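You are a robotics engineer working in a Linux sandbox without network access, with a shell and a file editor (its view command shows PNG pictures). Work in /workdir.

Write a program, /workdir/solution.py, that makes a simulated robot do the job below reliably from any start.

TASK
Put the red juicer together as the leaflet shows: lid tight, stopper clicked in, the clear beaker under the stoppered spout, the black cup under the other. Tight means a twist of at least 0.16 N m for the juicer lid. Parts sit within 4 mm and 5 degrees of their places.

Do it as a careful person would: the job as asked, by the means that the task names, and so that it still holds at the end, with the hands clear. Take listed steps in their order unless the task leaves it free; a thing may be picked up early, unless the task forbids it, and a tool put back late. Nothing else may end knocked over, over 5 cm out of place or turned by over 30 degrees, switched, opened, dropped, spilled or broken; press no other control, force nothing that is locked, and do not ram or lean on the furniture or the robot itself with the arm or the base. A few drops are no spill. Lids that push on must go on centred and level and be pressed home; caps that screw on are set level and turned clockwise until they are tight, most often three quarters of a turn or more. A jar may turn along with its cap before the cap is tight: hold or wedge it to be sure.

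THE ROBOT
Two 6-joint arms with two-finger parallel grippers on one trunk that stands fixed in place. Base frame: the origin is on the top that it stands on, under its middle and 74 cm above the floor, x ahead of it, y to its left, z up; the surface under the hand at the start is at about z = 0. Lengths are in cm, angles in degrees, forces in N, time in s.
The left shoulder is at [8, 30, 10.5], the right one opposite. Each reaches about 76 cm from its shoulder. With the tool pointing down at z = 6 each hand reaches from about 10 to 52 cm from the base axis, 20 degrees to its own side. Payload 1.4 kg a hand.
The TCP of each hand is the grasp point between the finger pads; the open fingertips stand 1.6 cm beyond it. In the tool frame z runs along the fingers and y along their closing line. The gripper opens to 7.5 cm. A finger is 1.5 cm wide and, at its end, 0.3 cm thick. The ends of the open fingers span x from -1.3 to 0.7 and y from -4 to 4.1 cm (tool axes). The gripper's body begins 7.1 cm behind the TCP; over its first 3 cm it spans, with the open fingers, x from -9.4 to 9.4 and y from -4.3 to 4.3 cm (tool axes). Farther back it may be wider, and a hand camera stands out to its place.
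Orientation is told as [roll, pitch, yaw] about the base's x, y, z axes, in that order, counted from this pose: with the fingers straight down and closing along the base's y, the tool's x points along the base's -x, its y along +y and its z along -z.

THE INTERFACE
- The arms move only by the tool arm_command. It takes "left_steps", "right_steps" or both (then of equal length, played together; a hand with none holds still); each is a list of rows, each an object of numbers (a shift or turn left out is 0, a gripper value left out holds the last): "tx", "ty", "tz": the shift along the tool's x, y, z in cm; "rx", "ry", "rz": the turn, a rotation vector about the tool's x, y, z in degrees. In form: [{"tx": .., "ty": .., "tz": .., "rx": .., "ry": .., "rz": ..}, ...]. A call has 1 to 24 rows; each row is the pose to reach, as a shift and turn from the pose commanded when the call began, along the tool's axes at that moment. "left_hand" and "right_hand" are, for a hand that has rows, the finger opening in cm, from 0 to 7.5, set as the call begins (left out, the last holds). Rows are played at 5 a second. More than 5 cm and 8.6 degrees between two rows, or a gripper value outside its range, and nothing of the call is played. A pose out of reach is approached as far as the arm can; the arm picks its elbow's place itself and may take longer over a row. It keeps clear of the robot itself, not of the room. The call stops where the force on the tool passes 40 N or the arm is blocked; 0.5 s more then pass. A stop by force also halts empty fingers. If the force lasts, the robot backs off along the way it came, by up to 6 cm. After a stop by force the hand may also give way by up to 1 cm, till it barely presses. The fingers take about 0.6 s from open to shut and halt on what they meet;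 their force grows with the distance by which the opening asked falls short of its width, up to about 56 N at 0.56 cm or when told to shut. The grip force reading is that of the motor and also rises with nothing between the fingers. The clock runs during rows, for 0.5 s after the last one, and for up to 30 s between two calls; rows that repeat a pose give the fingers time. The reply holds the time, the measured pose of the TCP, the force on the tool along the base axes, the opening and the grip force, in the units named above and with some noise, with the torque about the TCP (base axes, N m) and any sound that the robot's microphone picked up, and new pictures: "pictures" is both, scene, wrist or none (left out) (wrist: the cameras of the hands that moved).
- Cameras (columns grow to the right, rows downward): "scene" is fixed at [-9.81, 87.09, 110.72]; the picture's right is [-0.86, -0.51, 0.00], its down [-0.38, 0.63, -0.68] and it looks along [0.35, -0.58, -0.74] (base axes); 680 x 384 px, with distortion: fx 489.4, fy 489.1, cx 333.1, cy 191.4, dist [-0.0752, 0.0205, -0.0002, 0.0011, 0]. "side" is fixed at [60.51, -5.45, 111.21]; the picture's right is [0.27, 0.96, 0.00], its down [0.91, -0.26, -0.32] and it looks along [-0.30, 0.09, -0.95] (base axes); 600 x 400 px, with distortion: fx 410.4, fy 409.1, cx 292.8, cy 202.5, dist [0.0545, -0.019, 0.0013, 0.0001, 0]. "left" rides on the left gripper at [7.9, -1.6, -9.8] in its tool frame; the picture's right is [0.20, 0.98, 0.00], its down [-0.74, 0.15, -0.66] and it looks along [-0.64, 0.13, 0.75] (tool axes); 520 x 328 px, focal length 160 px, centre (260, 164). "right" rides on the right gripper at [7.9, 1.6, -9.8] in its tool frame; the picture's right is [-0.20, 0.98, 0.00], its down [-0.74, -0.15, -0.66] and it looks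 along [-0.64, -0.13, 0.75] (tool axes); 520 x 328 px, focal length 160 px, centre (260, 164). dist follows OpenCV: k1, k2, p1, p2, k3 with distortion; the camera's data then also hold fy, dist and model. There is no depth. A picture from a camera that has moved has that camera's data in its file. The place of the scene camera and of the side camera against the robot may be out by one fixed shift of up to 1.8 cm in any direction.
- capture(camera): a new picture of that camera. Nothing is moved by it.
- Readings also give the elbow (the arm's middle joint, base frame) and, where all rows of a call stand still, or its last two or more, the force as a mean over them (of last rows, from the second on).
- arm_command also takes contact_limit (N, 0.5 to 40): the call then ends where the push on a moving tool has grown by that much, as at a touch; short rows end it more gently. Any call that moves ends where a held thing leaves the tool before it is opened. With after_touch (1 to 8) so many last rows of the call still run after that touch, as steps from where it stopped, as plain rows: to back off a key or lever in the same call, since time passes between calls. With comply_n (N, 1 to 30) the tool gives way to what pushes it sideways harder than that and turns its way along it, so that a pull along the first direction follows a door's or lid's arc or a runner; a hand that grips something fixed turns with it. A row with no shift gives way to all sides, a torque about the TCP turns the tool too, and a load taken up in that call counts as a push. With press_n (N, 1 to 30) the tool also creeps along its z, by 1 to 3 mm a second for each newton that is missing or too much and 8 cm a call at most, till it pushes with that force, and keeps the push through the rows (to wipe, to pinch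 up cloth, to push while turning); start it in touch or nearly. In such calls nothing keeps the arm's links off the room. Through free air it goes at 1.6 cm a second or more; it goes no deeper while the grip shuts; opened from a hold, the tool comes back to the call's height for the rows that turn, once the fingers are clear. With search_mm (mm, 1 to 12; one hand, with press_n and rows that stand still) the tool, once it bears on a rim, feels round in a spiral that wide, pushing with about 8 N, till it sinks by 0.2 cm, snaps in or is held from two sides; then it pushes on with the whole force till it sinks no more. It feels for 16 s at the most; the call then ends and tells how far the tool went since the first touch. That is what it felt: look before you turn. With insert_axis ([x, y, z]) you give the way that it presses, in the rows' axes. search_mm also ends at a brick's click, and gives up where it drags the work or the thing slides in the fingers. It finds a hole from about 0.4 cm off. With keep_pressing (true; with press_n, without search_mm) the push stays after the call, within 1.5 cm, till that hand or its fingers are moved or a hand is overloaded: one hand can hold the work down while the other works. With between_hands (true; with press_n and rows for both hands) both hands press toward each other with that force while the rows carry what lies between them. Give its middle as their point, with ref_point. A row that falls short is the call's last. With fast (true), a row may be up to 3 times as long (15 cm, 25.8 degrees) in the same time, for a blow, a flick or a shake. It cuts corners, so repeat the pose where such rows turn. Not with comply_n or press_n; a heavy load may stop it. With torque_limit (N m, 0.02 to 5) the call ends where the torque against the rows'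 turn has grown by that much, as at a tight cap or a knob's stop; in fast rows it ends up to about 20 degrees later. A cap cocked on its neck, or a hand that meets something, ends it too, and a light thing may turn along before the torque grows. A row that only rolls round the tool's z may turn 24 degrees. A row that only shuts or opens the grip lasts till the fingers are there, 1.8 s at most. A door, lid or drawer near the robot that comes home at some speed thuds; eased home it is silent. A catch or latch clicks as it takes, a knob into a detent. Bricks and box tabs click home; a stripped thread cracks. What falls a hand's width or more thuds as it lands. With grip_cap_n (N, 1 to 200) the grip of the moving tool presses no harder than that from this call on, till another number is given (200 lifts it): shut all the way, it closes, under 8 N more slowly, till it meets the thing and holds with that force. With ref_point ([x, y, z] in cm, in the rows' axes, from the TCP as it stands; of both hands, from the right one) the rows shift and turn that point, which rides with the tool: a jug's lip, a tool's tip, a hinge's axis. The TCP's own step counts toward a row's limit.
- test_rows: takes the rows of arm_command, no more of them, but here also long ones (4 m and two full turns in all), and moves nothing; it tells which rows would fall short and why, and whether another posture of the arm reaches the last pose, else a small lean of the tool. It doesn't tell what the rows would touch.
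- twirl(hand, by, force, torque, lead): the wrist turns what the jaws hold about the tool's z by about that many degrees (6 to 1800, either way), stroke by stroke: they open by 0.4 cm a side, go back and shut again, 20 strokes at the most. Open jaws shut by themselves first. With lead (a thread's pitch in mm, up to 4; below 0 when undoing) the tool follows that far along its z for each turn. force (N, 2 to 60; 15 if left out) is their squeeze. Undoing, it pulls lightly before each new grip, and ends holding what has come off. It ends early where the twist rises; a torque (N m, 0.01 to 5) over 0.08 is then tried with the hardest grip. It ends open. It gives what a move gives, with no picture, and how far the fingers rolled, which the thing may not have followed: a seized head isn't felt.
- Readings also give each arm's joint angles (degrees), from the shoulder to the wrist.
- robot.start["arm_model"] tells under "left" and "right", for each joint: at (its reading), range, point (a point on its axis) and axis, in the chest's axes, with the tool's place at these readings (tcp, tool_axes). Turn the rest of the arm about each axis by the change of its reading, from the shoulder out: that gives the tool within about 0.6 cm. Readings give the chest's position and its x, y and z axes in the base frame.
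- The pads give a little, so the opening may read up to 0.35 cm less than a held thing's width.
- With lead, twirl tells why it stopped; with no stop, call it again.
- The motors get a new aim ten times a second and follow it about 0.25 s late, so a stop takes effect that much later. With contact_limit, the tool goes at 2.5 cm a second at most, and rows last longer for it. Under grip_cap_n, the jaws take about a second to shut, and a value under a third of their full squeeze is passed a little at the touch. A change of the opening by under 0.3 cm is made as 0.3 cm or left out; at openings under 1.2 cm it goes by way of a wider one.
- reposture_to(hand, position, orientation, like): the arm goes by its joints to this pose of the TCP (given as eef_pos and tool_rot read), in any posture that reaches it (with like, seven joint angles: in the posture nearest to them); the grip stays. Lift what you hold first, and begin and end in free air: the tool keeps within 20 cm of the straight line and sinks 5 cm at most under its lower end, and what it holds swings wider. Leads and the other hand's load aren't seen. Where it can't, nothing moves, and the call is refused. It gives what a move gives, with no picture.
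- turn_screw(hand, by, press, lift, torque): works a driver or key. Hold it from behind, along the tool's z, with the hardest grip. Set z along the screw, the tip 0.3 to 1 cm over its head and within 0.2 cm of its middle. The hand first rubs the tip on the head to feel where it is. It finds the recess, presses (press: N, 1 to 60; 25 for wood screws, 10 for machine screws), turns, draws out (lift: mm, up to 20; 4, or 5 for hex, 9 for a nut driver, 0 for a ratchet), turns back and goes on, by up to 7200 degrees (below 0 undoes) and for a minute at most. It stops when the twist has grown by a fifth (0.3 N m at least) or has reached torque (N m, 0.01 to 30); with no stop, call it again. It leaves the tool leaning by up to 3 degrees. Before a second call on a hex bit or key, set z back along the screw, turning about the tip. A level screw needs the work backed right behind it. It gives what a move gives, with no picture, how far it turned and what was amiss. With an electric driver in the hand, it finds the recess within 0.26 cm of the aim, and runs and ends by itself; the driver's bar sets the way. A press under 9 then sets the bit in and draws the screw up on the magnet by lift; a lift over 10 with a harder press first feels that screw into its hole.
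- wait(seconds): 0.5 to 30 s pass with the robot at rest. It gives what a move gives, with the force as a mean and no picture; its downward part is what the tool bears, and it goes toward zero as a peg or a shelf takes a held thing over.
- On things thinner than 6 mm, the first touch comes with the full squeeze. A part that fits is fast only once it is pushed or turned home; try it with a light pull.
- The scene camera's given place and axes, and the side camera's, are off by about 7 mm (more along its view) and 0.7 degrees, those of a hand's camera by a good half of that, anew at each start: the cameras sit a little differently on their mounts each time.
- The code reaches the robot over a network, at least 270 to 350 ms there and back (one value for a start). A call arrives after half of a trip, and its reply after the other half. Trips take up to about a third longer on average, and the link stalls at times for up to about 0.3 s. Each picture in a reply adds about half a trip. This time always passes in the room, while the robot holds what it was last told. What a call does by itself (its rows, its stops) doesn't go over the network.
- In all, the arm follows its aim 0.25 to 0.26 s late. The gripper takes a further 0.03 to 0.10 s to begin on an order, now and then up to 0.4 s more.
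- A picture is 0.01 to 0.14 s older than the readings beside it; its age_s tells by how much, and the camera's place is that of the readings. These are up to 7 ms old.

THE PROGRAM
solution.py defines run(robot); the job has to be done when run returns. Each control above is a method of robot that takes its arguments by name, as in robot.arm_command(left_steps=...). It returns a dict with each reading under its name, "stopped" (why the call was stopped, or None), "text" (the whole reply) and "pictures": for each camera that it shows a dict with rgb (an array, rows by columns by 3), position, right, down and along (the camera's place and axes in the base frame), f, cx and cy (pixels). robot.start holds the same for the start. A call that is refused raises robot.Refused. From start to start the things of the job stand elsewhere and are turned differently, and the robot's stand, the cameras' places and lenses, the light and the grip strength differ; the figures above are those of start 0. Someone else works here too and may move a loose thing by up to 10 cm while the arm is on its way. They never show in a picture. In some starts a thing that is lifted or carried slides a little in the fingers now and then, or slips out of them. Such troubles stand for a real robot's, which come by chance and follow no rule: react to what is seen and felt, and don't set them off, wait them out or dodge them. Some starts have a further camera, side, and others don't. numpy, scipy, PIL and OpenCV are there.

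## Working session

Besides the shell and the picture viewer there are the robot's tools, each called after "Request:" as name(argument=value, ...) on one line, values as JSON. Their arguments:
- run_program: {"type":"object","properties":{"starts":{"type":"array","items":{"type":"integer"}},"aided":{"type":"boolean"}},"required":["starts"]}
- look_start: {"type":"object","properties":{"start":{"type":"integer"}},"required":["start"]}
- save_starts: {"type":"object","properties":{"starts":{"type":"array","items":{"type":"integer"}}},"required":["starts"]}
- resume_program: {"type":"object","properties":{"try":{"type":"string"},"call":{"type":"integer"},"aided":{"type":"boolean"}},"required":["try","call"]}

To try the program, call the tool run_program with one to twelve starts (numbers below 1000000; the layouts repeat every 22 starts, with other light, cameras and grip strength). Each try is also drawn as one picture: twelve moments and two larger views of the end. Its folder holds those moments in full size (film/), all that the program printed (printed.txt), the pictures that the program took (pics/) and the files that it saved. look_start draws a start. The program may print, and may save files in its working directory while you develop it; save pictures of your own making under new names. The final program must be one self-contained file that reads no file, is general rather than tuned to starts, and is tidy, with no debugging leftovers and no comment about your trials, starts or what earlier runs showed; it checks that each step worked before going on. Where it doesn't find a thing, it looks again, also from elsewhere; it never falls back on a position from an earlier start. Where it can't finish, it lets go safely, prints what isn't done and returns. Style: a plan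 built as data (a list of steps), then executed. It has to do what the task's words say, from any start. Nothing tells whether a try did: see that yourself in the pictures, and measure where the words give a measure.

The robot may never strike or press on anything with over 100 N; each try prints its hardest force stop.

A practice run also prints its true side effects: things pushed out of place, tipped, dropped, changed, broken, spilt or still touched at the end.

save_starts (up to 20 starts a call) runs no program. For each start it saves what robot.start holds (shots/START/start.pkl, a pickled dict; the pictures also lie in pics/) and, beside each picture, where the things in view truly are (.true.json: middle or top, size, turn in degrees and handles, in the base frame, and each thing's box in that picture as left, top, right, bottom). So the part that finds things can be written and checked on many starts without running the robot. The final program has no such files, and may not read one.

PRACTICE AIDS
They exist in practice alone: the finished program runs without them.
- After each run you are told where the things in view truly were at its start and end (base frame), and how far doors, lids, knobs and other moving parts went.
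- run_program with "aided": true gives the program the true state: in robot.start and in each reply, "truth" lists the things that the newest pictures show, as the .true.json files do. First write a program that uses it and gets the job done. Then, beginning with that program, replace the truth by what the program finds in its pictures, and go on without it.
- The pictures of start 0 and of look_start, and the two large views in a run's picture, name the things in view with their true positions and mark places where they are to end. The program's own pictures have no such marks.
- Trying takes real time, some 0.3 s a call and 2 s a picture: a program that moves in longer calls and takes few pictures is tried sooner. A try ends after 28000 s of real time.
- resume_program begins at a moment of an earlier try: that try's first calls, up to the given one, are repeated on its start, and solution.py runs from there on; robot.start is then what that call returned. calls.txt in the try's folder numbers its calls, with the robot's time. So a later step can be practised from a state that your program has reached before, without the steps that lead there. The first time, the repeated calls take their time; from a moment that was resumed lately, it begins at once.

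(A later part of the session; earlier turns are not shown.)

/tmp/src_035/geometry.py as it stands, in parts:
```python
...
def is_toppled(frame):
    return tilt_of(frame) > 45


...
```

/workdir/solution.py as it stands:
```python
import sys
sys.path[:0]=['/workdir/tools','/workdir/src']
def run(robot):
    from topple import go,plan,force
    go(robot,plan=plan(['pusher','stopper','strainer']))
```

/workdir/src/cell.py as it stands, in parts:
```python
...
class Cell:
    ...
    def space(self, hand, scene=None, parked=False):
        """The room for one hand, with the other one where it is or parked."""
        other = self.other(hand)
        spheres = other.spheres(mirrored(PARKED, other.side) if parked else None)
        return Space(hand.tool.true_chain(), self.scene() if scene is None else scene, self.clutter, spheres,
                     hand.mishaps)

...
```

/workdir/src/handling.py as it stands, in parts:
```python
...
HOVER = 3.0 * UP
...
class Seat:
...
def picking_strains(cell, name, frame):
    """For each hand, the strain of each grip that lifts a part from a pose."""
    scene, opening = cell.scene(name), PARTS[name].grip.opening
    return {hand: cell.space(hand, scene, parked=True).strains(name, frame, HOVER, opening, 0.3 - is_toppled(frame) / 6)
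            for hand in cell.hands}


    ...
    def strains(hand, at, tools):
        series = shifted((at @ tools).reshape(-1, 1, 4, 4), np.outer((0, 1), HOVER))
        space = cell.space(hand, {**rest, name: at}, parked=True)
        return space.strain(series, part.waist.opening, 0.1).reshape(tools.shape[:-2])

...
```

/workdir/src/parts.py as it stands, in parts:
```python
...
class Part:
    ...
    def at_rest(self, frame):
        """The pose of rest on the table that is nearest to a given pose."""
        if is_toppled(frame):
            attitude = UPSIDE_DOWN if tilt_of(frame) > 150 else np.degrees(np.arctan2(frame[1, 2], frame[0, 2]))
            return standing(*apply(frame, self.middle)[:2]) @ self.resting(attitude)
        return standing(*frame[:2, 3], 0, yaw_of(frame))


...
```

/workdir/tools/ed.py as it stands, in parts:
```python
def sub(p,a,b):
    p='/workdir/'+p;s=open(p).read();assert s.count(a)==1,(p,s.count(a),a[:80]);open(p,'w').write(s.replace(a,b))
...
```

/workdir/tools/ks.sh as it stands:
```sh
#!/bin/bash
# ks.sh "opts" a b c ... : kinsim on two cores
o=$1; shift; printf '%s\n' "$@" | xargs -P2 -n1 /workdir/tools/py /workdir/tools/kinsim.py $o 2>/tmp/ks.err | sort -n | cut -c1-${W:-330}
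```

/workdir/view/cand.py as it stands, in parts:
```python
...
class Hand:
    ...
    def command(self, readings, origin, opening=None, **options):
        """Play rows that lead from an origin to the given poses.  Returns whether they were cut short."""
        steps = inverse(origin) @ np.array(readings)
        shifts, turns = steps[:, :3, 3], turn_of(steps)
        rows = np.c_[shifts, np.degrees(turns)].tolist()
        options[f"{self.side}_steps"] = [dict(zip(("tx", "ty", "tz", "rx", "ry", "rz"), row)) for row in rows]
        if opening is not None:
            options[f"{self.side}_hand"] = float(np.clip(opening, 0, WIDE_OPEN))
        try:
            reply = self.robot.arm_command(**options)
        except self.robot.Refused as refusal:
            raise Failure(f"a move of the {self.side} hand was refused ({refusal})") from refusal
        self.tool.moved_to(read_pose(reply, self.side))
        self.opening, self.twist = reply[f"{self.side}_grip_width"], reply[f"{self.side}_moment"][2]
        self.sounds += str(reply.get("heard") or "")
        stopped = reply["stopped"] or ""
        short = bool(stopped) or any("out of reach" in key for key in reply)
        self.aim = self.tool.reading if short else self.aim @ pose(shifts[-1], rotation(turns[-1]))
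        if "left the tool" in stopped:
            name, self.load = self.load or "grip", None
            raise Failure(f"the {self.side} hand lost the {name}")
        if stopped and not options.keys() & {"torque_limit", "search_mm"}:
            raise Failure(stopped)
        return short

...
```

```bash
cd /workdir; cat > /tmp/e4.py <<'EOF'
from ed import *
sub('src/handling.py', '''    return {hand: cell.space(hand, scene, parked=True).strains(name, frame, HOVER, opening, 0.3 - is_toppled(frame) / 6)
            for hand in cell.hands}''', '''    frame, least = (PARTS[name].at_rest(frame), 0.13) if is_toppled(frame) else (frame, 0.3)
    return {hand: cell.space(hand, scene, parked=True).strains(name, frame, HOVER, opening, least)
            for hand in cell.hands}''')
EOF
tools/py /tmp/e4.py; tools/py tools/build.py; wc solution.py; timeout 500 tools/ks.sh '' 8 10 16 20 2>&1 | cut -c1-200
```

```text
dups [] unused ['run'] lines 2644 long 0
  2644  15212 133174 solution.py
8 ok t23 stay dru:r60 wip:r50 str:r50 aug:r60 lid:r55 hop:r55 pus:r65 sto:r15>(26 -6) sto:l50 bea:l50 cup:r35
10 ok t54 move15(-5 0)(t20) stay dru:l15>(38 40) dru:l45 wip:l50 str:l50 aug:l55 lid:l55 hop:l55 pus:l65 sto:r45 bea:r50 cup:r35>(30 -8) cup:l35
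16 ok t49 move-29(-7 -7)(t23) stay dru:l20>(36 46) dru:l55 wip:l55 str:l55 aug:l60 lid:l55 hop:l60 pus:l70 sto:r50 bea:l55 cup:r60
20 ok t40 move90(0 0)(t22) stay dru:l40 wip:l40 str:l40 aug:l55 lid:l45 hop:l50 pus:l55 sto:l50 bea:l50 cup:l35
```

```bash
cd /workdir; cp solution.py view/sol_041.py; rm -rf /tmp/src_041; cp -r src /tmp/src_041; du -sh runs; df -h /workdir | tail -1
```

```text
7.0G	runs
/dev/vda        252G   14G   68G  17% /
```

Request:
run_program(starts=[236,237,238,239,240,241,242,243])

```text
start 236: the program ran to its end; ended at 1409 s after 735 calls; force stops 0; side effects: none; picture: runs/041_start236/film.png
truly, at the start (base frame, cm): juicer base middle [53.6, 9.3, 9.0], turned 130.0 degrees; juicer drum middle [40.7, 34.7, 3.8], turned -79.0 degrees; wiper frame middle [13.9, 50.6, 2.5], turned -109.0 degrees; juicer strainer middle [20.1, 18.5, 3.2], turned -76.0 degrees; auger middle [35.4, 10.4, 3.7], turned -119.0 degrees; hopper middle [17.7, -10.0, 2.6], turned -12.0 degrees; pusher middle [15.5, 3.3, 4.5], turned 84.0 degrees; juice beaker middle [22.4, 36.7, 5.3], turned 66.0 degrees; pulp cup middle [45.3, -26.4, 5.3], turned 143.0 degrees; juicer lid middle [40.6, -10.3, 3.8], turned -11.0 degrees; spout stopper middle [25.5, -29.2, 1.3], turned 123.0 degrees; beet shot bottle middle [37.0, -36.5, 4.1], turned -121.0 degrees; berry shot bottle middle [45.5, -37.0, 4.1], turned -80.0 degrees; carrot shot bottle middle [28.5, -36.0, 4.1], turned -84.0 degrees; melon shot bottle middle [43.0, -44.2, 4.1], turned -113.0 degrees; coconut shot bottle middle [34.0, -44.0, 4.1], turned -117.0 degrees
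truly, at the end (base frame, cm): juicer base middle [45.6, 2.7, 9.0], turned 99.0 degrees; juicer drum middle [46.0, 2.4, 16.3], turned 98.0 degrees; wiper frame middle [47.1, 2.7, 15.6], turned 98.0 degrees; juicer strainer middle [47.1, 2.7, 16.3], turned -116.0 degrees; auger middle [47.0, 2.9, 16.8], turned -84.0 degrees; hopper middle [47.1, 2.8, 26.9], turned 67.0 degrees; pusher middle [47.1, 2.7, 25.8], turned 160.0 degrees; juice beaker middle [48.7, -7.9, 5.3], turned -18.0 degrees; pulp cup middle [45.2, 13.5, 5.3], turned -154.0 degrees; juicer lid middle [47.1, 2.8, 22.5], turned -16.0 degrees; spout stopper middle [48.3, -6.3, 16.2], turned -109.0 degrees; kale shot bottle middle [26.0, -52.0, 4.1], turned -88.0 degrees; ginger shot bottle middle [26.0, -43.5, 4.1], turned -125.0 degrees; coconut shot bottle middle [34.0, -44.0, 4.1], turned -117.0 degrees; carrot shot bottle middle [28.5, -36.0, 4.1], turned -84.0 degrees; beet shot bottle middle [37.0, -36.5, 4.1], turned -121.0 degrees
The juicer is put together.

start 237: the program ran to its end; ended at 1270 s after 711 calls; force stops 0; side effects: none; picture: runs/041_start237/film.png
truly, at the start (base frame, cm): juicer base middle [45.3, 2.7, 9.0], turned 77.0 degrees; juicer drum middle [41.0, 30.4, 3.8], turned -71.0 degrees; wiper frame middle [19.3, 35.8, 2.5], turned 14.0 degrees; juicer strainer middle [14.0, 7.9, 3.2], turned -140.0 degrees; auger middle [26.1, 0.1, 3.7], turned -74.0 degrees; hopper middle [18.0, -20.0, 2.6], turned 100.0 degrees; pusher middle [10.8, -4.3, 4.5], turned -176.0 degrees; juice beaker middle [27.9, 11.7, 5.3], turned -67.0 degrees; pulp cup middle [26.9, -34.2, 5.3], turned 87.0 degrees; juicer lid middle [52.9, -19.0, 3.8], turned 175.0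 degrees; spout stopper middle [40.4, -14.5, 1.3], turned 50.0 degrees; beet shot bottle middle [37.0, -46.5, 4.1], turned -121.0 degrees; berry shot bottle middle [45.5, -47.0, 4.1], turned -80.0 degrees; carrot shot bottle middle [28.5, -46.0, 4.1], turned -84.0 degrees; leaflet middle [61.9, 34.0, 13.3], turned -90.0 degrees; melon shot bottle middle [43.0, -54.2, 4.1], turned -113.0 degrees
truly, at the end (base frame, cm): juicer base middle [44.6, 1.5, 9.0], turned 103.0 degrees; juicer drum middle [45.0, 1.2, 16.3], turned 101.0 degrees; wiper frame middle [46.1, 1.7, 15.6], turned -77.0 degrees; juicer strainer middle [46.1, 1.7, 16.3], turned -65.0 degrees; auger middle [46.0, 1.8, 16.8], turned -79.0 degrees; hopper middle [46.0, 1.7, 26.9], turned 174.0 degrees; pusher middle [46.1, 1.7, 25.8], turned -102.0 degrees; juice beaker middle [48.3, -8.6, 5.3], turned -123.0 degrees; pulp cup middle [43.7, 12.4, 5.3], turned 168.0 degrees; juicer lid middle [46.0, 1.7, 22.5], turned -70.0 degrees; spout stopper middle [47.8, -7.3, 16.2], turned 6.0 degrees; ginger shot bottle middle [26.0, -53.5, 4.1], turned -125.0 degrees; carrot shot bottle middle [28.5, -46.0, 4.1], turned -84.0 degrees; coconut shot bottle middle [34.0, -54.0, 4.1], turned -117.0 degrees; beet shot bottle middle [37.0, -46.5, 4.1], turned -121.0 degrees; kale shot bottle middle [26.0, -62.0, 4.1], turned -88.0 degrees
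Could not click the stopper in: the stopper has been moved.
The juicer is put together.

start 238: the program ran to its end; ended at 962 s after 537 calls; force stops 0; side effects: none; picture: runs/041_start238/film.png
truly, at the start (base frame, cm): juicer base middle [44.4, -6.8, 9.0], turned 95.0 degrees; juicer drum middle [43.1, 21.9, 3.8], turned -84.0 degrees; wiper frame middle [24.5, 34.3, 2.5], turned -55.0 degrees; juicer strainer middle [32.4, -21.2, 3.2], turned -4.0 degrees; auger middle [12.7, 1.6, 3.7], turned -146.0 degrees; hopper middle [24.4, -42.2, 2.6], turned -164.0 degrees; pusher middle [16.5, -20.0, 4.5], turned -166.0 degrees; juice beaker middle [26.5, 13.0, 5.3], turned -168.0 degrees; pulp cup middle [52.7, -42.2, 5.3], turned -101.0 degrees; juicer lid middle [51.9, -23.5, 3.8], turned 89.0 degrees; spout stopper middle [35.9, -44.4, 1.3], turned 93.0 degrees; carrot shot bottle middle [28.5, -56.0, 4.1], turned -84.0 degrees; ginger shot bottle middle [26.0, -63.5, 4.1], turned -125.0 degrees; beet shot bottle middle [37.0, -56.5, 4.1], turned -121.0 degrees; coconut shot bottle middle [34.0, -64.0, 4.1], turned -117.0 degrees; leaflet middle [61.9, 24.0, 13.3], turned -90.0 degrees
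truly, at the end (base frame, cm): juicer base middle [44.3, -6.7, 9.0], turned 93.0 degrees; juicer drum middle [44.6, -7.0, 16.3], turned 92.0 degrees; wiper frame middle [45.7, -6.6, 15.6], turned -89.0 degrees; juicer strainer middle [45.8, -6.6, 16.3], turned 38.0 degrees; auger middle [45.7, -6.7, 16.8], turned 88.0 degrees; hopper middle [45.7, -6.7, 26.9], turned -162.0 degrees; pusher middle [45.7, -6.8, 25.8], turned -104.0 degrees; juice beaker middle [46.3, -17.4, 5.3], turned -173.0 degrees; pulp cup middle [45.0, 4.0, 5.3], turned -111.0 degrees; juicer lid middle [45.7, -6.8, 22.5], turned 151.0 degrees; spout stopper middle [46.0, -16.0, 16.2], turned -105.0 degrees; carrot shot bottle middle [28.5, -56.0, 4.1], turned -84.0 degrees; beet shot bottle middle [37.0, -56.5, 4.1], turned -121.0 degrees; ginger shot bottle middle [26.0, -63.5, 4.1], turned -125.0 degrees; coconut shot bottle middle [34.0, -64.0, 4.1], turned -117.0 degrees; orange slice middle [25.2, 62.9, 1.7], turned -90.0 degrees
The juicer is put together.

start 239: the program ran to its end; ended at 900 s after 477 calls; force stops 0; side effects: none; picture: runs/041_start239/film.png
truly, at the start (base frame, cm): juicer base middle [44.9, -16.0, 9.0], turned -90.0 degrees; juicer drum middle [43.1, 11.9, 3.8], turned -84.0 degrees; wiper frame middle [19.5, 22.5, 2.5], turned 80.0 degrees; juicer strainer middle [25.8, -4.6, 3.2], turned 122.0 degrees; auger middle [20.4, -15.9, 3.7], turned -82.0 degrees; hopper middle [15.9, -50.4, 2.6], turned -11.0 degrees; pusher middle [37.1, -54.8, 4.5], turned 5.0 degrees; juice beaker middle [14.0, 7.5, 5.3], turned 53.0 degrees; pulp cup middle [46.6, -56.4, 5.3], turned 112.0 degrees; juicer lid middle [48.3, -37.3, 3.8], turned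 -153.0 degrees; spout stopper middle [28.4, -29.8, 1.3], turned 114.0 degrees; carrot shot bottle middle [28.5, -66.0, 4.1], turned -84.0 degrees; ginger shot bottle middle [26.0, -73.5, 4.1], turned -125.0 degrees; beet shot bottle middle [37.0, -66.5, 4.1], turned -121.0 degrees; coconut shot bottle middle [34.0, -74.0, 4.1], turned -117.0 degrees; kale shot bottle middle [26.0, -82.0, 4.1], turned -88.0 degrees
truly, at the end (base frame, cm): juicer base middle [44.9, -16.0, 9.0], turned -90.0 degrees; juicer drum middle [44.5, -15.8, 16.3], turned -90.0 degrees; wiper frame middle [43.4, -16.0, 15.6], turned 90.0 degrees; juicer strainer middle [43.4, -16.0, 16.3], turned 133.0 degrees; auger middle [43.5, -16.0, 16.8], turned -96.0 degrees; hopper middle [43.3, -16.0, 26.9], turned 136.0 degrees; pusher middle [43.4, -16.0, 25.8], turned 30.0 degrees; juice beaker middle [43.5, -5.1, 5.3], turned 160.0 degrees; pulp cup middle [43.3, -26.8, 5.3], turned 179.0 degrees; juicer lid middle [43.4, -16.0, 22.5], turned -44.0 degrees; spout stopper middle [43.4, -6.8, 16.2], turned 114.0 degrees; orange slice middle [25.2, 52.9, 1.7], turned -90.0 degrees; kiwi slice middle [16.8, 52.9, 1.7], turned 178.0 degrees; pineapple ring middle [33.6, 52.9, 1.7], turned 111.0 degrees; pineapple ring middle [25.2, 61.3, 1.7], turned -23.0 degrees; kiwi slice middle [16.8, 61.3, 1.7], turned -115.0 degrees
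The juicer is put together.

start 240: the program ran to its end; ended at 1072 s after 600 calls; force stops 0; side effects: none; picture: runs/041_start240/film.png
truly, at the start (base frame, cm): juicer base middle [40.4, 33.8, 9.0], turned -160.0 degrees; juicer drum middle [38.2, 73.5, 3.8], turned -75.0 degrees; wiper frame middle [19.6, 68.7, 2.5], turned -90.0 degrees; juicer strainer middle [20.5, 32.3, 3.2], turned -131.0 degrees; auger middle [30.8, 52.7, 3.7], turned -180.0 degrees; hopper middle [31.9, 9.7, 2.6], turned 68.0 degrees; pusher middle [7.1, 14.8, 4.5], turned 17.0 degrees; juice beaker middle [10.3, 51.2, 5.3], turned 169.0 degrees; pulp cup middle [33.1, -7.0, 5.3], turned 56.0 degrees; juicer lid middle [51.0, 13.4, 3.8], turned 4.0 degrees; spout stopper middle [11.5, 5.9, 1.3], turned 10.0 degrees; melon shot bottle middle [43.0, -24.2, 4.1], turned -113.0 degrees; coconut shot bottle middle [34.0, -24.0, 4.1], turned -117.0 degrees; beet shot bottle middle [37.0, -16.5, 4.1], turned -121.0 degrees; berry shot bottle middle [45.5, -17.0, 4.1], turned -80.0 degrees; kale shot bottle middle [26.0, -32.0, 4.1], turned -88.0 degrees
truly, at the end (base frame, cm): juicer base middle [41.5, 35.1, 9.0], turned -67.0 degrees; juicer drum middle [41.1, 35.3, 16.3], turned -68.0 degrees; wiper frame middle [40.2, 34.7, 15.6], turned -69.0 degrees; juicer strainer middle [40.3, 34.6, 16.3], turned -79.0 degrees; auger middle [40.2, 34.5, 16.8], turned 169.0 degrees; hopper middle [40.3, 34.6, 26.9], turned 88.0 degrees; pusher middle [40.3, 34.6, 25.8], turned 78.0 degrees; juice beaker middle [35.9, 44.6, 5.3], turned 143.0 degrees; pulp cup middle [44.5, 24.6, 5.3], turned -172.0 degrees; juicer lid middle [40.2, 34.6, 22.5], turned 116.0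 degrees; spout stopper middle [36.8, 43.2, 16.2], turned 123.0 degrees; kale shot bottle middle [26.0, -32.0, 4.1], turned -88.0 degrees; week rack middle [41.0, -42.0, 1.5], turned -90.0 degrees; ginger shot bottle middle [26.0, -23.5, 4.1], turned -125.0 degrees; coconut shot bottle middle [34.0, -24.0, 4.1], turned -117.0 degrees; melon shot bottle middle [43.0, -24.2, 4.1], turned -113.0 degrees
Could not stand the cup under the other spout: the cup has been moved.
The juicer is put together.

start 241: the program ran to its end; ended at 1084 s after 565 calls; force stops 0; side effects: none; picture: runs/041_start241/film.png
truly, at the start (base frame, cm): juicer base middle [38.1, 17.3, 9.0], turned 107.0 degrees; juicer drum middle [37.9, 60.9, 3.8], turned -5.0 degrees; wiper frame middle [11.4, 47.5, 2.5], turned -152.0 degrees; juicer strainer middle [22.1, 32.5, 3.2], turned -82.0 degrees; auger middle [15.9, 20.3, 3.7], turned 172.0 degrees; hopper middle [14.4, -14.4, 2.6], turned 27.0 degrees; pusher middle [43.7, 33.7, 4.5], turned 15.0 degrees; juice beaker middle [29.9, 43.1, 5.3], turned 163.0 degrees; pulp cup middle [19.8, 6.8, 5.3], turned 66.0 degrees; juicer lid middle [43.2, -1.6, 3.8], turned -91.0 degrees; spout stopper middle [30.5, 4.4, 1.3], turned -94.0 degrees; beet shot bottle middle [37.0, -26.5, 4.1], turned -121.0 degrees; melon shot bottle middle [43.0, -34.2, 4.1], turned -113.0 degrees; berry shot bottle middle [45.5, -27.0, 4.1], turned -80.0 degrees; coconut shot bottle middle [34.0, -34.0, 4.1], turned -117.0 degrees; carrot shot bottle middle [28.5, -26.0, 4.1], turned -84.0 degrees
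truly, at the end (base frame, cm): juicer base middle [37.9, 17.4, 9.0], turned 105.0 degrees; juicer drum middle [38.3, 17.3, 16.3], turned 106.0 degrees; wiper frame middle [39.4, 17.9, 15.6], turned 107.0 degrees; juicer strainer middle [39.3, 17.9, 16.3], turned -61.0 degrees; auger middle [39.3, 17.8, 16.8], turned 161.0 degrees; hopper middle [39.3, 17.8, 26.9], turned 151.0 degrees; pusher middle [39.4, 17.9, 25.8], turned -1.0 degrees; juice beaker middle [42.3, 7.7, 5.3], turned 119.0 degrees; pulp cup middle [36.3, 28.1, 5.3], turned 95.0 degrees; juicer lid middle [39.2, 17.9, 22.5], turned -24.0 degrees; spout stopper middle [41.8, 9.1, 16.2], turned -109.0 degrees; kale shot bottle middle [26.0, -42.0, 4.1], turned -88.0 degrees; ginger shot bottle middle [26.0, -33.5, 4.1], turned -125.0 degrees; coconut shot bottle middle [34.0, -34.0, 4.1], turned -117.0 degrees; week rack middle [41.0, -52.0, 1.5], turned -90.0 degrees; melon shot bottle middle [43.0, -34.2, 4.1], turned -113.0 degrees
The juicer is put together.

start 242: the program ran to its end; ended at 1387 s after 783 calls; force stops 0; side effects: none; picture: runs/041_start242/film.png
truly, at the start (base frame, cm): juicer base middle [49.1, -4.4, 9.0], turned -102.0 degrees; juicer drum middle [42.3, 27.1, 3.8], turned -81.0 degrees; wiper frame middle [21.8, 31.4, 2.5], turned -93.0 degrees; juicer strainer middle [45.9, 9.5, 3.2], turned 85.0 degrees; auger middle [10.8, 0.5, 3.7], turned -179.0 degrees; hopper middle [21.3, -35.5, 2.6], turned 32.0 degrees; pusher middle [34.9, -2.7, 4.5], turned 76.0 degrees; juice beaker middle [25.5, 9.4, 5.3], turned 44.0 degrees; pulp cup middle [47.8, -39.8, 5.3], turned -130.0 degrees; juicer lid middle [52.0, -22.8, 3.8], turned 178.0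 degrees; spout stopper middle [32.1, -26.6, 1.3], turned 60.0 degrees; leaflet middle [61.9, 29.0, 13.3], turned -90.0 degrees; beet shot bottle middle [37.0, -51.5, 4.1], turned -121.0 degrees; berry shot bottle middle [45.5, -52.0, 4.1], turned -80.0 degrees; carrot shot bottle middle [28.5, -51.0, 4.1], turned -84.0 degrees; melon shot bottle middle [43.0, -59.2, 4.1], turned -113.0 degrees
truly, at the end (base frame, cm): juicer base middle [49.4, -4.5, 9.0], turned -84.0 degrees; juicer drum middle [49.1, -4.2, 16.3], turned -85.0 degrees; wiper frame middle [48.1, -4.4, 15.6], turned -86.0 degrees; juicer strainer middle [48.0, -4.6, 16.3], turned 88.0 degrees; auger middle [48.0, -4.6, 16.8], turned 89.0 degrees; hopper middle [48.1, -4.5, 26.9], turned 125.0 degrees; pusher middle [48.1, -4.4, 25.8], turned 101.0 degrees; juice beaker middle [46.9, 6.1, 5.3], turned 57.0 degrees; pulp cup middle [48.9, -15.4, 5.3], turned -59.0 degrees; juicer lid middle [48.0, -4.5, 22.5], turned -96.0 degrees; spout stopper middle [47.3, 4.7, 16.2], turned 55.0 degrees; carrot shot bottle middle [28.5, -51.0, 4.1], turned -84.0 degrees; ginger shot bottle middle [26.0, -58.5, 4.1], turned -125.0 degrees; beet shot bottle middle [37.0, -51.5, 4.1], turned -121.0 degrees; coconut shot bottle middle [34.0, -59.0, 4.1], turned -117.0 degrees; kale shot bottle middle [26.0, -67.0, 4.1], turned -88.0 degrees
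Could not stand the beaker under the stoppered spout: the beaker does not stand right.
The juicer is put together.

start 243: the program ran to its end; ended at 1434 s after 765 calls; force stops 0; side effects: none; picture: runs/041_start243/film.png
truly, at the start (base frame, cm): juicer base middle [37.2, 3.6, 9.0], turned 34.0 degrees; juicer drum middle [43.3, 32.7, 3.8], turned -87.0 degrees; wiper frame middle [20.9, 35.2, 2.5], turned 166.0 degrees; juicer strainer middle [20.2, 4.1, 3.2], turned 50.0 degrees; auger middle [28.6, 21.3, 3.7], turned -33.0 degrees; hopper middle [23.2, -22.7, 2.6], turned -22.0 degrees; pusher middle [21.6, -6.2, 4.5], turned 7.0 degrees; juice beaker middle [17.3, 18.1, 5.3], turned -75.0 degrees; pulp cup middle [38.8, -32.9, 5.3], turned -70.0 degrees; juicer lid middle [46.1, -18.0, 3.8], turned 20.0 degrees; spout stopper middle [43.4, -41.4, 1.3], turned -41.0 degrees; beet shot bottle middle [37.0, -46.5, 4.1], turned -121.0 degrees; berry shot bottle middle [45.5, -47.0, 4.1], turned -80.0 degrees; leaflet middle [61.9, 34.0, 13.3], turned -90.0 degrees; carrot shot bottle middle [28.5, -46.0, 4.1], turned -84.0 degrees; melon shot bottle middle [43.0, -54.2, 4.1], turned -113.0 degrees
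truly, at the end (base frame, cm): juicer base middle [37.2, 3.6, 9.0], turned 33.0 degrees; juicer drum middle [37.2, 3.3, 16.3], turned 33.0 degrees; wiper frame middle [38.1, 2.4, 15.6], turned 33.0 degrees; juicer strainer middle [38.0, 2.4, 16.3], turned 49.0 degrees; auger middle [38.0, 2.5, 16.8], turned -28.0 degrees; hopper middle [38.0, 2.5, 26.9], turned -9.0 degrees; pusher middle [38.1, 2.5, 25.8], turned 29.0 degrees; juice beaker middle [29.3, -3.6, 5.3], turned -68.0 degrees; pulp cup middle [46.9, 8.4, 5.3], turned -89.0 degrees; juicer lid middle [38.0, 2.5, 22.5], turned 113.0 degrees; spout stopper middle [30.4, -2.6, 16.2], turned 80.0 degrees; carrot shot bottle middle [28.5, -46.0, 4.1], turned -84.0 degrees; ginger shot bottle middle [26.0, -53.5, 4.1], turned -125.0 degrees; coconut shot bottle middle [34.0, -54.0, 4.1], turned -117.0 degrees; beet shot bottle middle [37.0, -46.5, 4.1], turned -121.0 degrees; kale shot bottle middle [26.0, -62.0, 4.1], turned -88.0 degrees
The juicer is put together.
```

```bash
cd /workdir; cat tools/ev.py; head -2 view/ev033.txt; cat > view/ev041.txt <<'EOF'
236; 45.6 2.7 99; 46.0 2.4 98; 47.1 2.7 98; 47.1 2.7; 47.0 2.9; 47.1 2.8; 47.1 2.7; 48.7 -7.9; 45.2 13.5; 47.1 2.8; 48.3 -6.3
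237; 44.6 1.5 103; 45.0 1.2 101; 46.1 1.7 -77; 46.1 1.7; 46.0 1.8; 46.0 1.7; 46.1 1.7; 48.3 -8.6; 43.7 12.4; 46.0 1.7; 47.8 -7.3
238; 44.3 -6.7 93; 44.6 -7.0 92; 45.7 -6.6 -89; 45.8 -6.6; 45.7 -6.7; 45.7 -6.7; 45.7 -6.8; 46.3 -17.4; 45.0 4.0; 45.7 -6.8; 46.0 -16.0
239; 44.9 -16.0 -90; 44.5 -15.8 -90; 43.4 -16.0 90; 43.4 -16.0; 43.5 -16.0; 43.3 -16.0; 43.4 -16.0; 43.5 -5.1; 43.3 -26.8; 43.4 -16.0; 43.4 -6.8
240; 41.5 35.1 -67; 41.1 35.3 -68; 40.2 34.7 -69; 40.3 34.6; 40.2 34.5; 40.3 34.6; 40.3 34.6; 35.9 44.6; 44.5 24.6; 40.2 34.6; 36.8 43.2
241; 37.9 17.4 105; 38.3 17.3 106; 39.4 17.9 107; 39.3 17.9; 39.3 17.8; 39.3 17.8; 39.4 17.9; 42.3 7.7; 36.3 28.1; 39.2 17.9; 41.8 9.1
242; 49.4 -4.5 -84; 49.1 -4.2 -85; 48.1 -4.4 -86; 48.0 -4.6; 48.0 -4.6; 48.1 -4.5; 48.1 -4.4; 46.9 6.1; 48.9 -15.4; 48.0 -4.5; 47.3 4.7
243; 37.2 3.6 33; 37.2 3.3 33; 38.1 2.4 33; 38.0 2.4; 38.0 2.5; 38.0 2.5; 38.1 2.5; 29.3 -3.6; 46.9 8.4; 38.0 2.5; 30.4 -2.6
EOF
tools/py tools/ev.py < view/ev041.txt; cmp solution.py view/sol_041.py && echo same
```

```text
"""ev.py < lines: start base(x y yaw) drum(x y yaw) wiper(x y yaw) strainer auger hopper pusher beaker cup lid stopper (x y each); heights are checked by eye"""
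import sys,numpy as np
for l in sys.stdin:
    v=[float(x) for x in l.replace(';',' ').split()]
    if not v: continue
    s=int(v[0]);b=v[1:4];d=v[4:7];w=v[7:10];P=dict(zip('str aug hop pus bea cup lid sto'.split(),np.reshape(v[10:],(-1,2))))
    R=lambda a:np.array([[np.cos(np.radians(a)),-np.sin(np.radians(a))],[np.sin(np.radians(a)),np.cos(np.radians(a))]])
    ax=b[:2]-R(b[2])@(0,1.43);L=lambda p:R(b[2]).T@(p-ax)
    dax=d[:2]-R(d[2])@(-.21,1.02)
    e={'dru':L(dax),'wip':L(w[:2]),**{k:L(P[k]) for k in('str','aug','lid','hop','pus')},'sto':R(d[2]).T@(P['sto']-dax)-(-9.22,0),'bea':L(P['bea'])-(-10.8,0),'cup':L(P['cup'])-(10.8,0)}
    print(s,' '.join('%s%.2f'%(k,np.hypot(*x))+('(%.2f %.2f)'%tuple(x) if k in('bea','cup') else '') for k,x in e.items()),'yaw drum %d wiper %d'%((d[2]-b[2]+180)%360-180,(w[2]-d[2]+90)%180-90))
220 49.5 -4.4 -83; 49.2 -4.0 -84; 48.2 -4.3 -88; 48.2 -4.4; 48.1 -4.5; 48.1 -4.4; 48.2 -4.3; 46.8 6.0; 49.4 -15.2; 48.1 -4.4; 47.2 4.7
221 37.2 3.6 33; 37.1 3.1 33; 38.0 2.2 33; 38.0 2.2; 38.0 2.4; 37.9 2.4; 37.9 2.4; 29.0 -3.7; 46.8 8.5; 38.0 2.3; 30.3 -2.7
236 dru0.18 wip0.24 str0.24 aug0.03 lid0.15 hop0.15 pus0.24 sto0.09 bea0.16(-0.15 0.03) cup0.15(-0.07 0.14) yaw drum -1 wiper 0
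237 dru0.22 wip0.16 str0.16 aug0.02 lid0.12 hop0.12 pus0.16 sto0.17 bea0.16(0.13 0.10) cup0.15(0.02 -0.15) yaw drum -2 wiper 2
238 dru0.17 wip0.04 str0.08 aug0.08 lid0.18 hop0.08 pus0.18 sto0.07 bea0.01(0.01 -0.01) cup0.23(-0.15 0.17) yaw drum -1 wiper -1
239 dru0.01 wip0.07 str0.07 aug0.03 lid0.07 hop0.17 pus0.07 sto0.08 bea0.10(-0.10 0.03) cup0.17(0.00 -0.17) yaw drum 0 wiper 0
240 dru0.19 wip0.16 str0.13 aug0.04 lid0.06 hop0.13 pus0.13 sto0.07 bea0.13(-0.13 -0.01) cup0.10(0.04 0.09) yaw drum -1 wiper -1
241 dru0.06 wip0.18 str0.13 aug0.04 lid0.15 hop0.04 pus0.18 sto0.18 bea0.43(0.29 -0.31) cup0.21(-0.05 0.21) yaw drum 1 wiper 1
242 dru0.20 wip0.28 str0.05 aug0.05 lid0.15 hop0.19 pus0.28 sto0.01 bea0.05(-0.00 0.05) cup0.21(-0.01 -0.21) yaw drum -1 wiper -1
243 dru0.17 wip0.12 str0.02 aug0.10 lid0.10 hop0.10 pus0.16 sto0.24 bea0.40(0.25 -0.31) cup0.18(-0.05 0.17) yaw drum 0 wiper 0
same
```

View /workdir/runs/041_start242/film.png

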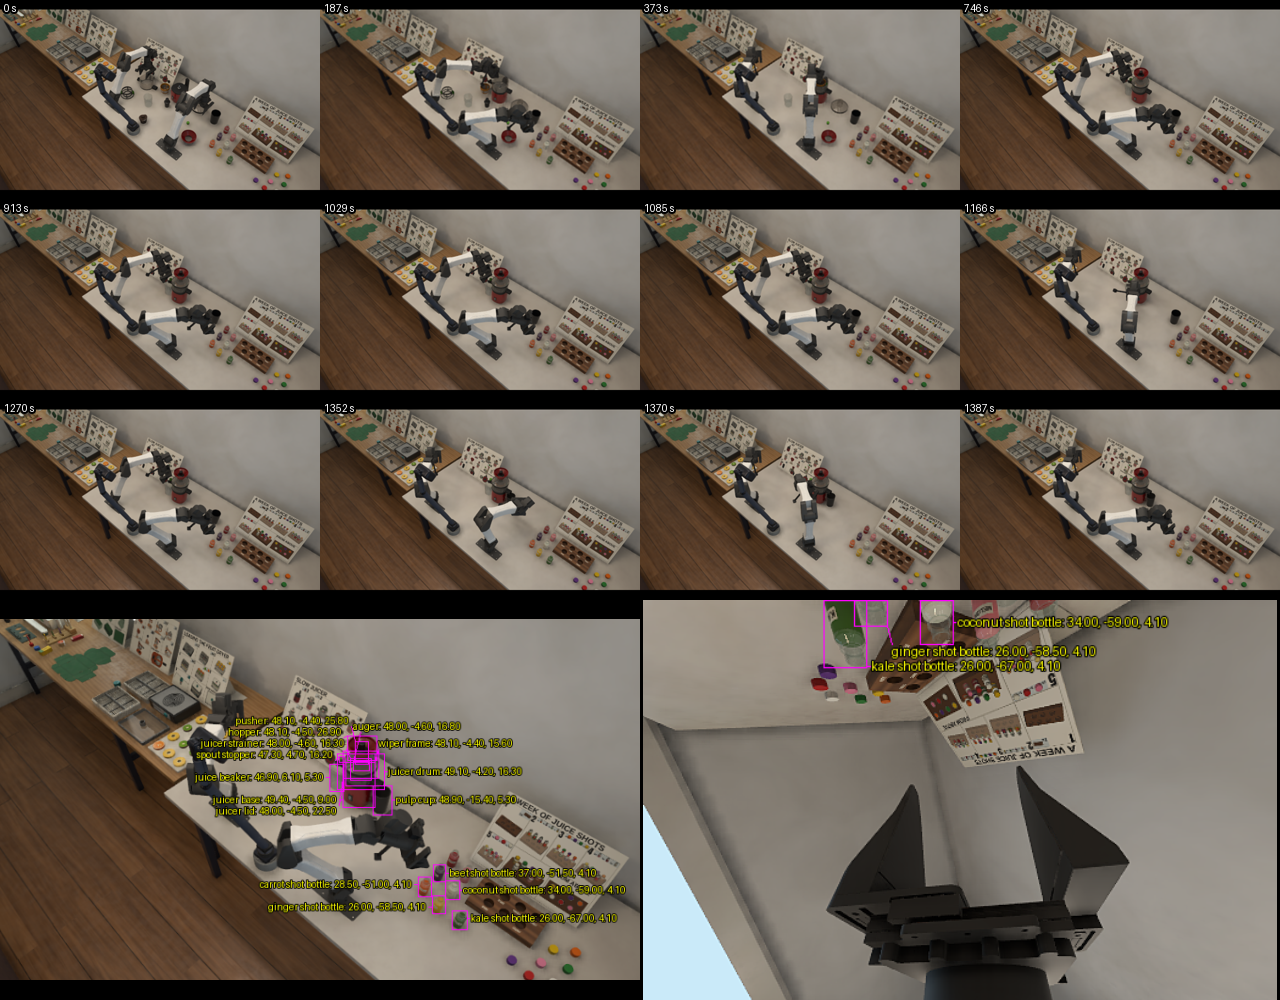

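```bash
cd /workdir; ls runs/041_start241 | head; ls runs/041_start241/pics | wc -l; tail -150 runs/041_start241/calls.txt | cut -c1-60 | awk '{printf "%s | ", $0} END{print ""}' | sed 's/arm_command/ac/g; s/capture/CAP/g' | cut -c1-5000; cat src/vision.py
```

```text
calls.txt
film
film.png
pics
printed.txt
solution.py
342
416 806.1 s ac | 417 807.8 s ac | 418 809.0 s ac | 419 810.5 s ac | 420 811.6 s ac | 421 813.1 s ac | 422 815.9 s ac | 423 819.3 s ac | 424 819.7 s CAP | 425 820.4 s CAP | 426 821.0 s CAP | 427 825.8 s ac | 428 826.2 s CAP | 429 826.8 s CAP | 430 827.4 s CAP | 431 833.3 s ac | 432 838.6 s ac | 433 839.0 s CAP | 434 839.7 s CAP | 435 840.4 s CAP | 436 846.1 s ac | 437 851.3 s ac | 438 851.6 s CAP | 439 852.3 s CAP | 440 852.9 s CAP | 441 856.4 s ac | 442 856.8 s CAP | 443 859.4 s ac | 444 859.9 s CAP | 445 862.1 s ac | 446 864.0 s ac | 447 865.7 s ac | 448 866.8 s ac | 449 867.9 s ac | 450 869.0 s ac | 451 870.5 s ac | 452 871.6 s ac | 453 872.7 s ac | 454 873.7 s ac | 455 875.2 s ac | 456 878.0 s ac | 457 881.4 s ac | 458 881.9 s CAP | 459 882.5 s CAP | 460 883.1 s CAP | 461 887.9 s ac | 462 888.3 s CAP | 463 889.0 s CAP | 464 889.6 s CAP | 465 895.6 s ac | 466 900.8 s ac | 467 901.1 s CAP | 468 901.9 s CAP | 469 902.5 s CAP | 470 908.2 s ac | 471 913.2 s ac | 472 913.6 s CAP | 473 914.3 s CAP | 474 915.0 s CAP | 475 918.5 s ac | 476 918.9 s CAP | 477 921.6 s ac | 478 922.0 s CAP | 479 924.3 s ac | 480 925.4 s ac | 481 926.5 s ac | 482 927.6 s ac | 483 928.7 s ac | 484 931.2 s ac | 485 932.9 s ac | 486 934.0 s ac | 487 935.1 s ac | 488 936.2 s ac | 489 937.3 s ac | 490 939.0 s ac | 491 940.1 s ac | 492 941.2 s ac | 493 942.3 s ac | 494 943.4 s ac | 495 944.9 s ac | 496 947.6 s ac | 497 951.1 s ac | 498 951.5 s CAP | 499 952.3 s CAP | 500 953.0 s CAP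 | 501 958.0 s ac | 502 958.4 s CAP | 503 959.0 s CAP | 504 959.6 s CAP | 505 965.5 s ac | 506 970.7 s ac | 507 971.1 s CAP | 508 971.8 s CAP | 509 972.4 s CAP | 510 978.2 s ac | 511 983.2 s ac | 512 983.5 s CAP | 513 984.2 s CAP | 514 984.8 s CAP | 515 985.5 s CAP | 516 986.1 s CAP | 517 992.5 s ac | 518 996.3 s ac | 519 996.7 s CAP | 520 999.3 s ac | 521 999.7 s CAP | 522 1002.0 s ac | 523 1004.5 s ac | 524 1006.4 s ac | 525 1006.8 s CAP | 526 1012.7 s ac | 527 1013.0 s CAP | 528 1015.9 s ac | 529 1017.0 s ac | 530 1018.0 s ac | 531 1019.1 s ac | 532 1020.3 s ac | 533 1021.8 s ac | 534 1023.3 s ac | 535 1024.8 s ac | 536 1026.1 s ac | 537 1027.6 s ac | 538 1028.1 s CAP | 539 1029.8 s ac | 540 1031.3 s ac | 541 1034.1 s ac | 542 1034.5 s CAP | 543 1037.8 s ac | 544 1043.2 s ac | 545 1043.7 s CAP | 546 1044.4 s CAP | 547 1045.0 s CAP | 548 1051.0 s ac | 549 1057.0 s ac | 550 1058.2 s ac | 551 1058.6 s CAP | 552 1059.3 s CAP | 553 1060.0 s CAP | 554 1064.4 s ac | 555 1064.8 s CAP | 556 1065.5 s CAP | 557 1066.2 s CAP | 558 1070.7 s ac | 559 1075.8 s ac | 560 1076.2 s CAP | 561 1076.9 s CAP | 562 1077.5 s CAP | 563 1083.0 s ac | 564 1083.4 s CAP | 565 1084.0 s CAP | 
import cv2
from functools import cached_property
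from belief import *
# --- cut ---

# ----------------------------------------------------------------------------------------
# Pictures, and fitting the parts' outlines to the edges in them.
# ----------------------------------------------------------------------------------------

EDGE_BIAS = 0.22                    # pixels by which an edge shows up on its dark side
DIRECTIONS = 16
MODEL_ERROR = np.diag(spreads(0.03, 0.15) ** 2)


def camera_pose(data):
    left, _, right = np.linalg.svd(np.transpose([data["right"], data["down"], data["along"]]))
    return pose(data["position"], left @ right)


class Picture:
    """An undistorted picture, scaled so that the table is white, and the frame it was taken from."""

    def __init__(self, data, camera):
        self.camera, self.eye = camera, camera.pose
        self.focal, self.centre = data["f"], np.array([data["cx"], data["cy"]]) - 0.5
        image, self.size = data["rgb"].astype(np.float32), np.array(data["rgb"].shape[1::-1])
        if "dist" in data:
            lens, ideal = (np.array([[self.focal, 0, self.centre[0]], [0, fy, self.centre[1]], [0, 0, 1]])
                           for fy in (data["fy"], self.focal))
            maps = cv2.initUndistortRectifyMap(lens, np.array(data["dist"]), None, ideal, tuple(self.size), cv2.CV_32F)
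            image = cv2.remap(image, *maps, cv2.INTER_CUBIC, borderMode=cv2.BORDER_REPLICATE)
        grey = image[np.ptp(image, axis=2) < 0.3 * image.max(2)]
        white = np.median(grey[grey.sum(1) >= np.percentile(grey.sum(1), 60)], axis=0)
        self.image = cv2.GaussianBlur(image / white, (0, 0), 0.7)
        self.hidden = np.pad(np.zeros(self.size[::-1] - 6, np.uint8), 3, constant_values=1)

    def refresh(self):
        """Take over what has been learnt about the camera's pose."""
        self.eye = self.camera.pose

    def slack(self):
        """By how many cm a place on the table may be off in this picture."""
        distance = self.eye[2, 3] / max(-self.eye[2, 2], 0.6)
        moves = adjoint(pose(-distance * UP))[:2]
        return np.sqrt(np.trace(moves @ self.camera.doubt() @ moves.T))

    def project(self, points, frames=np.eye(4)):
        """Pixels and depths of points in the room, or in one or more frames."""
        local = apply(inverse(self.eye) @ frames, points)
        return local[..., :2] / np.maximum(local[..., 2:], 0.5) * self.focal + self.centre, local[..., 2]

    def rays(self, pixels):
        return unit(np.c_[(pixels - self.centre) / self.focal, np.ones(len(pixels))]) @ self.eye[:3, :3].T

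    def indices(self, pixels):
        """The rows and columns of the nearest pixels."""
        columns, rows = (np.clip(pixels[..., k] + 0.5, 0, self.size[k] - 1).astype(int) for k in (0, 1))
        return rows, columns

    def covers(self, pixels):
        return self.hidden[self.indices(pixels)] == 0

    def shows(self, points):
        pixels, depths = self.project(points)
        return (depths > 2) & self.covers(pixels)

    def hide_hull(self, corners, border=9):
        outline = cv2.convexHull(self.project(corners)[0].round().astype(np.int32))
        cv2.fillConvexPoly(self.hidden, outline, 1)
        cv2.polylines(self.hidden, [outline], True, 1, border)

    def hide_spheres(self, spheres):
        corners = unit(np.array([(x, y, z) for x in (-1, 0, 1) for y in (-1, 0, 1) for z in (-1, 0, 1)]))
        for sphere in spheres[self.project(spheres[:, :3])[1] > spheres[:, 3] + 2]:
            self.hide_hull(sphere[:3] + sphere[3] * corners)

    def without(self, scene):
        """The same picture with the parts of a scene hidden."""
        self.refresh()
        rest = copy.copy(self)
        rest.hidden, rest.edge_distances = self.hidden.copy(), self.edge_distances
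        for name, frame in scene.items():
            if self.project(PARTS[name].skin, frame)[1].min() > 2:
                for solid in PARTS[name].solids:
                    rest.hide_hull(apply(frame, solid.corners), 3)
        return rest

    def gradient(self):
        """How fast the blue rises to the right and downward; every paint is darker in it than the table."""
        return [cv2.Sobel(self.image[..., 2], cv2.CV_32F, *order) / 8 for order in ((1, 0), (0, 1))]

    @cached_property
    def edge_distances(self):
        """Quarter pixels to the nearest strong and faint edge, for each direction of brightening."""
        across, down = self.gradient()
        slope, angle = np.hypot(across, down), np.arctan2(down, across)
        kinds = slope > 0.035, (slope > 0.013) & (cv2.dilate(slope, np.ones((3, 3))) < 0.08)
        ways = [np.cos(angle - np.float32(2 * np.pi * k / DIRECTIONS)) > 0.9 for k in range(DIRECTIONS)]

        def quarters_to(edges):
            return cv2.convertScaleAbs(cv2.distanceTransform(np.uint8(~edges), cv2.DIST_L2, 3).clip(0, 63), alpha=4)

        return np.array([[quarters_to(kind & way) for way in ways] for kind in kinds])

    def off_edge(self, pixels, normals, faint):
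        """How many pixels each expected edge lies from the nearest one of its kind and direction."""
        ways = np.round(np.arctan2(normals[..., 1], normals[..., 0]) * (DIRECTIONS / (2 * np.pi))).astype(int)
        return self.edge_distances[(np.int_(faint), ways, *self.indices(pixels))] * np.float32(0.25)

    def levels(self, pixels, normals, contrasts, steps):
        """The brightness at steps along the normals of expected edges, in units of their contrasts."""
        spots = np.float32(pixels[:, None] + steps[..., None] * normals[:, None]).transpose(2, 0, 1)
        colours = cv2.remap(self.image, *spots, cv2.INTER_CUBIC, borderMode=cv2.BORDER_REPLICATE)
        return np.einsum("nsc,nc->ns", colours, contrasts / (contrasts ** 2).sum(1, keepdims=True))

    def nearest_edges(self, pixels, normals, contrasts, reach):
        """How far along its normal each expected edge lies, and how clearly it shows (0 to 1)."""
        steps = np.arange(-reach - 1, reach + 1.01, 0.5)
        levels = self.levels(pixels, normals, contrasts, steps)
        rise = (levels[:, 2:] - levels[:, :-2]) / 0.15
        before, at, after, steps = rise[:, :-2], rise[:, 1:-1], rise[:, 2:], steps[2:-2]
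        merit = np.where((at > before) & (at >= after), np.clip(at, 0, 1) * np.exp(-1.4 * (steps / reach) ** 2), 0)
        best = np.arange(len(pixels)), merit.argmax(1)
        between = 0.25 * (before - after)[best] / np.minimum((before - 2 * at + after)[best], -1e-9)
        found = merit[best] > 0.05
        return np.where(found, steps[best[1]] + between + EDGE_BIAS, 0), found * np.clip(at[best], 0, 1) ** 2


def shade(scene, eye, rays):
    """The colours that the parts of a scene (poses by name) give along rays, before white."""
    reaches, paints = [np.full((len(rays), 1), 1e6)], [(1, 1, 1, 1)]
    for name, frame in scene.items():
        part, start, local = PARTS[name], apply(inverse(frame), eye), rays @ frame[:3, :3]
        near = np.linalg.norm(np.cross(local, part.middle - start), axis=1) < part.span + 0.1
        for solid in part.solids if near.any() else ():
            hits = np.sort(solid.hits(start, local[near]), axis=1)[:, :1 if solid.paint.opacity == 1 else 4]
            reaches.append(np.full((len(rays), hits.shape[1]), np.inf))
            reaches[-1][near] = hits
            paints += [(*solid.paint.colour, solid.paint.opacity)] * hits.shape[1]
    layers = np.array(paints)[np.argsort(np.hstack(reaches), axis=1)[:, :12]]
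    light = np.cumprod(np.c_[np.ones(len(rays)), 1 - layers[:, :-1, 3]], axis=1)
    return ((light * layers[..., 3])[..., None] * layers[..., :3]).sum(1)


class Outline:
    """Points on the edges that something should show, in its own frame.

    The tangents run so that the brighter side is on their right in the picture.
    """

    def __init__(self, points, tangents, contrasts):
        self.points, self.tangents, self.contrasts = points, tangents, contrasts
        self.weights = np.minimum(np.linalg.norm(contrasts, axis=1) / 0.4, 1)

    @classmethod
    def of_part(cls, picture, scene, name, pixels_apart=4, round_only=False):
        frame, eye = scene[name], picture.eye[:3, 3]
        start = apply(inverse(frame), eye)
        pixel = np.linalg.norm(start - PARTS[name].middle) / picture.focal
        outlines = [solid.outline(start, min(pixels_apart * pixel, 0.6)) for solid in PARTS[name].solids
                    if solid.rough < 1.3 * pixel and (solid.round or not round_only)]
        points, tangents = map(np.vstack, zip(*outlines))
        shown = picture.shows(apply(frame, points))
        points, tangents = points[shown], tangents[shown]
        pixels, normals = cls(points, tangents, tangents).seen(picture, frame)
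        left, right = np.split(shade(scene, eye, picture.rays(np.vstack([pixels - 0.03 * normals,
                                                                         pixels + 0.03 * normals]))), 2)
        signs = np.where((right - left).sum(1, keepdims=True) < 0, -1, 1)
        clear = np.linalg.norm(right - left, axis=1) > 0.05
        return cls(points[clear], (signs * tangents)[clear], (signs * (right - left))[clear])

    def seen(self, picture, frame):
        """The points' pixels, and the normals there."""
        pixels = picture.project(apply(frame, self.points))[0]
        ahead = picture.project(apply(frame, self.points + 0.01 * self.tangents))[0]
        return pixels, unit(ahead - pixels)[:, ::-1] * (-1, 1)

    def motion(self, picture, frame):
        """How each pixel moves with a twist of the frame: an array of 2 x 6 matrices."""
        relative = inverse(picture.eye) @ frame
        local = apply(relative, self.points)
        slopes = relative[:2, :3] - (local[:, :2] / local[:, 2:])[..., None] * relative[2, :3]
        slopes *= picture.focal / local[:, 2, None, None]
        return np.concatenate([slopes, np.cross(self.points[:, None], slopes)], axis=2)

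    def wander(self, picture, frame, prior):
        """By how many pixels the outline may be off."""
        motion = self.motion(picture, frame)
        return np.sqrt(np.einsum("nij,jk,nik->n", motion, prior, motion).mean())

    def search(self, picture, frame, prior):
        """The twist, within the prior, that lays the strong edges best onto those in the picture."""
        pixels, normals = self.seen(picture, frame)
        faint = self.contrasts[:, 2].max() < 0.3
        chosen = np.flatnonzero(faint | (self.contrasts[:, 2] > 0.3))
        if len(chosen) < 12:
            return np.zeros(6)
        chosen, root = chosen[::len(chosen) // 250 + 1], np.linalg.cholesky(prior)
        motion = (self.motion(picture, frame)[chosen] @ root).reshape(-1, 6).T
        random = np.random.default_rng(0)
        trials = random.normal(size=(2500, 6)) * random.uniform(0.3, 1.5, (2500, 1))
        for softness in (6, 5, 4, 3, 3, 2, 2, 1.5):
            spots = pixels[chosen] + (trials @ motion).reshape(len(trials), -1, 2)
            merit = np.exp(-picture.off_edge(spots, normals[chosen], faint) / softness).mean(1)
            best = trials[np.argsort(0.003 * (trials ** 2).sum(1) - merit)[:30]]
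            a, b, c = best[random.integers(0, 30, (3, 600))]
            trials = np.vstack([best, a + (b - c) / 2 + random.normal(size=a.shape) * 0.015 * softness])
        return root @ best[0]

    def support(self, picture, frame, shifts):
        """For each of some small shifts of the frame, how much of the outline the picture then shows.

        Edges of either sign count, since a clear wall looks brighter than a shadow behind it.
        """
        pixels, normals = self.seen(picture, frame)
        steps = np.einsum("ni,nij->nj", normals, self.motion(picture, frame))[:, :3] @ shifts.T - EDGE_BIAS
        dark, bright = (picture.levels(pixels, normals, self.contrasts, steps + half) for half in (-0.5, 0.5))
        return self.weights @ np.tanh(np.abs(bright - dark))

    def fit(self, picture, frame, prior, twist, reaches=(4, 3, 2, 2)):
        """Refine a twist.  Returns it, its covariance, and the share of the edges that were found."""
        firmness = np.linalg.inv(prior)
        for reach in reaches:
            moved = twisted(frame, twist)
            pixels, normals = self.seen(picture, moved)
            offsets, clarity = picture.nearest_edges(pixels, normals, self.contrasts, reach)
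            slopes, step = np.einsum("ni,nij->nj", normals, self.motion(picture, moved)), np.zeros(6)
            for _ in range(5):
                misses = offsets - slopes @ step
                weights = 0.5 * self.weights * clarity / (1 + (4 * misses / reach) ** 2)
                information = slopes.T @ (slopes * weights[:, None]) + firmness
                step = np.linalg.solve(information, slopes.T @ (weights * offsets) - firmness @ twist)
            twist = twist + step
        agreement = np.average(np.sqrt(clarity) * (np.abs(misses) < 0.9), weights=self.weights)
        return twist, np.linalg.inv(information), agreement
```

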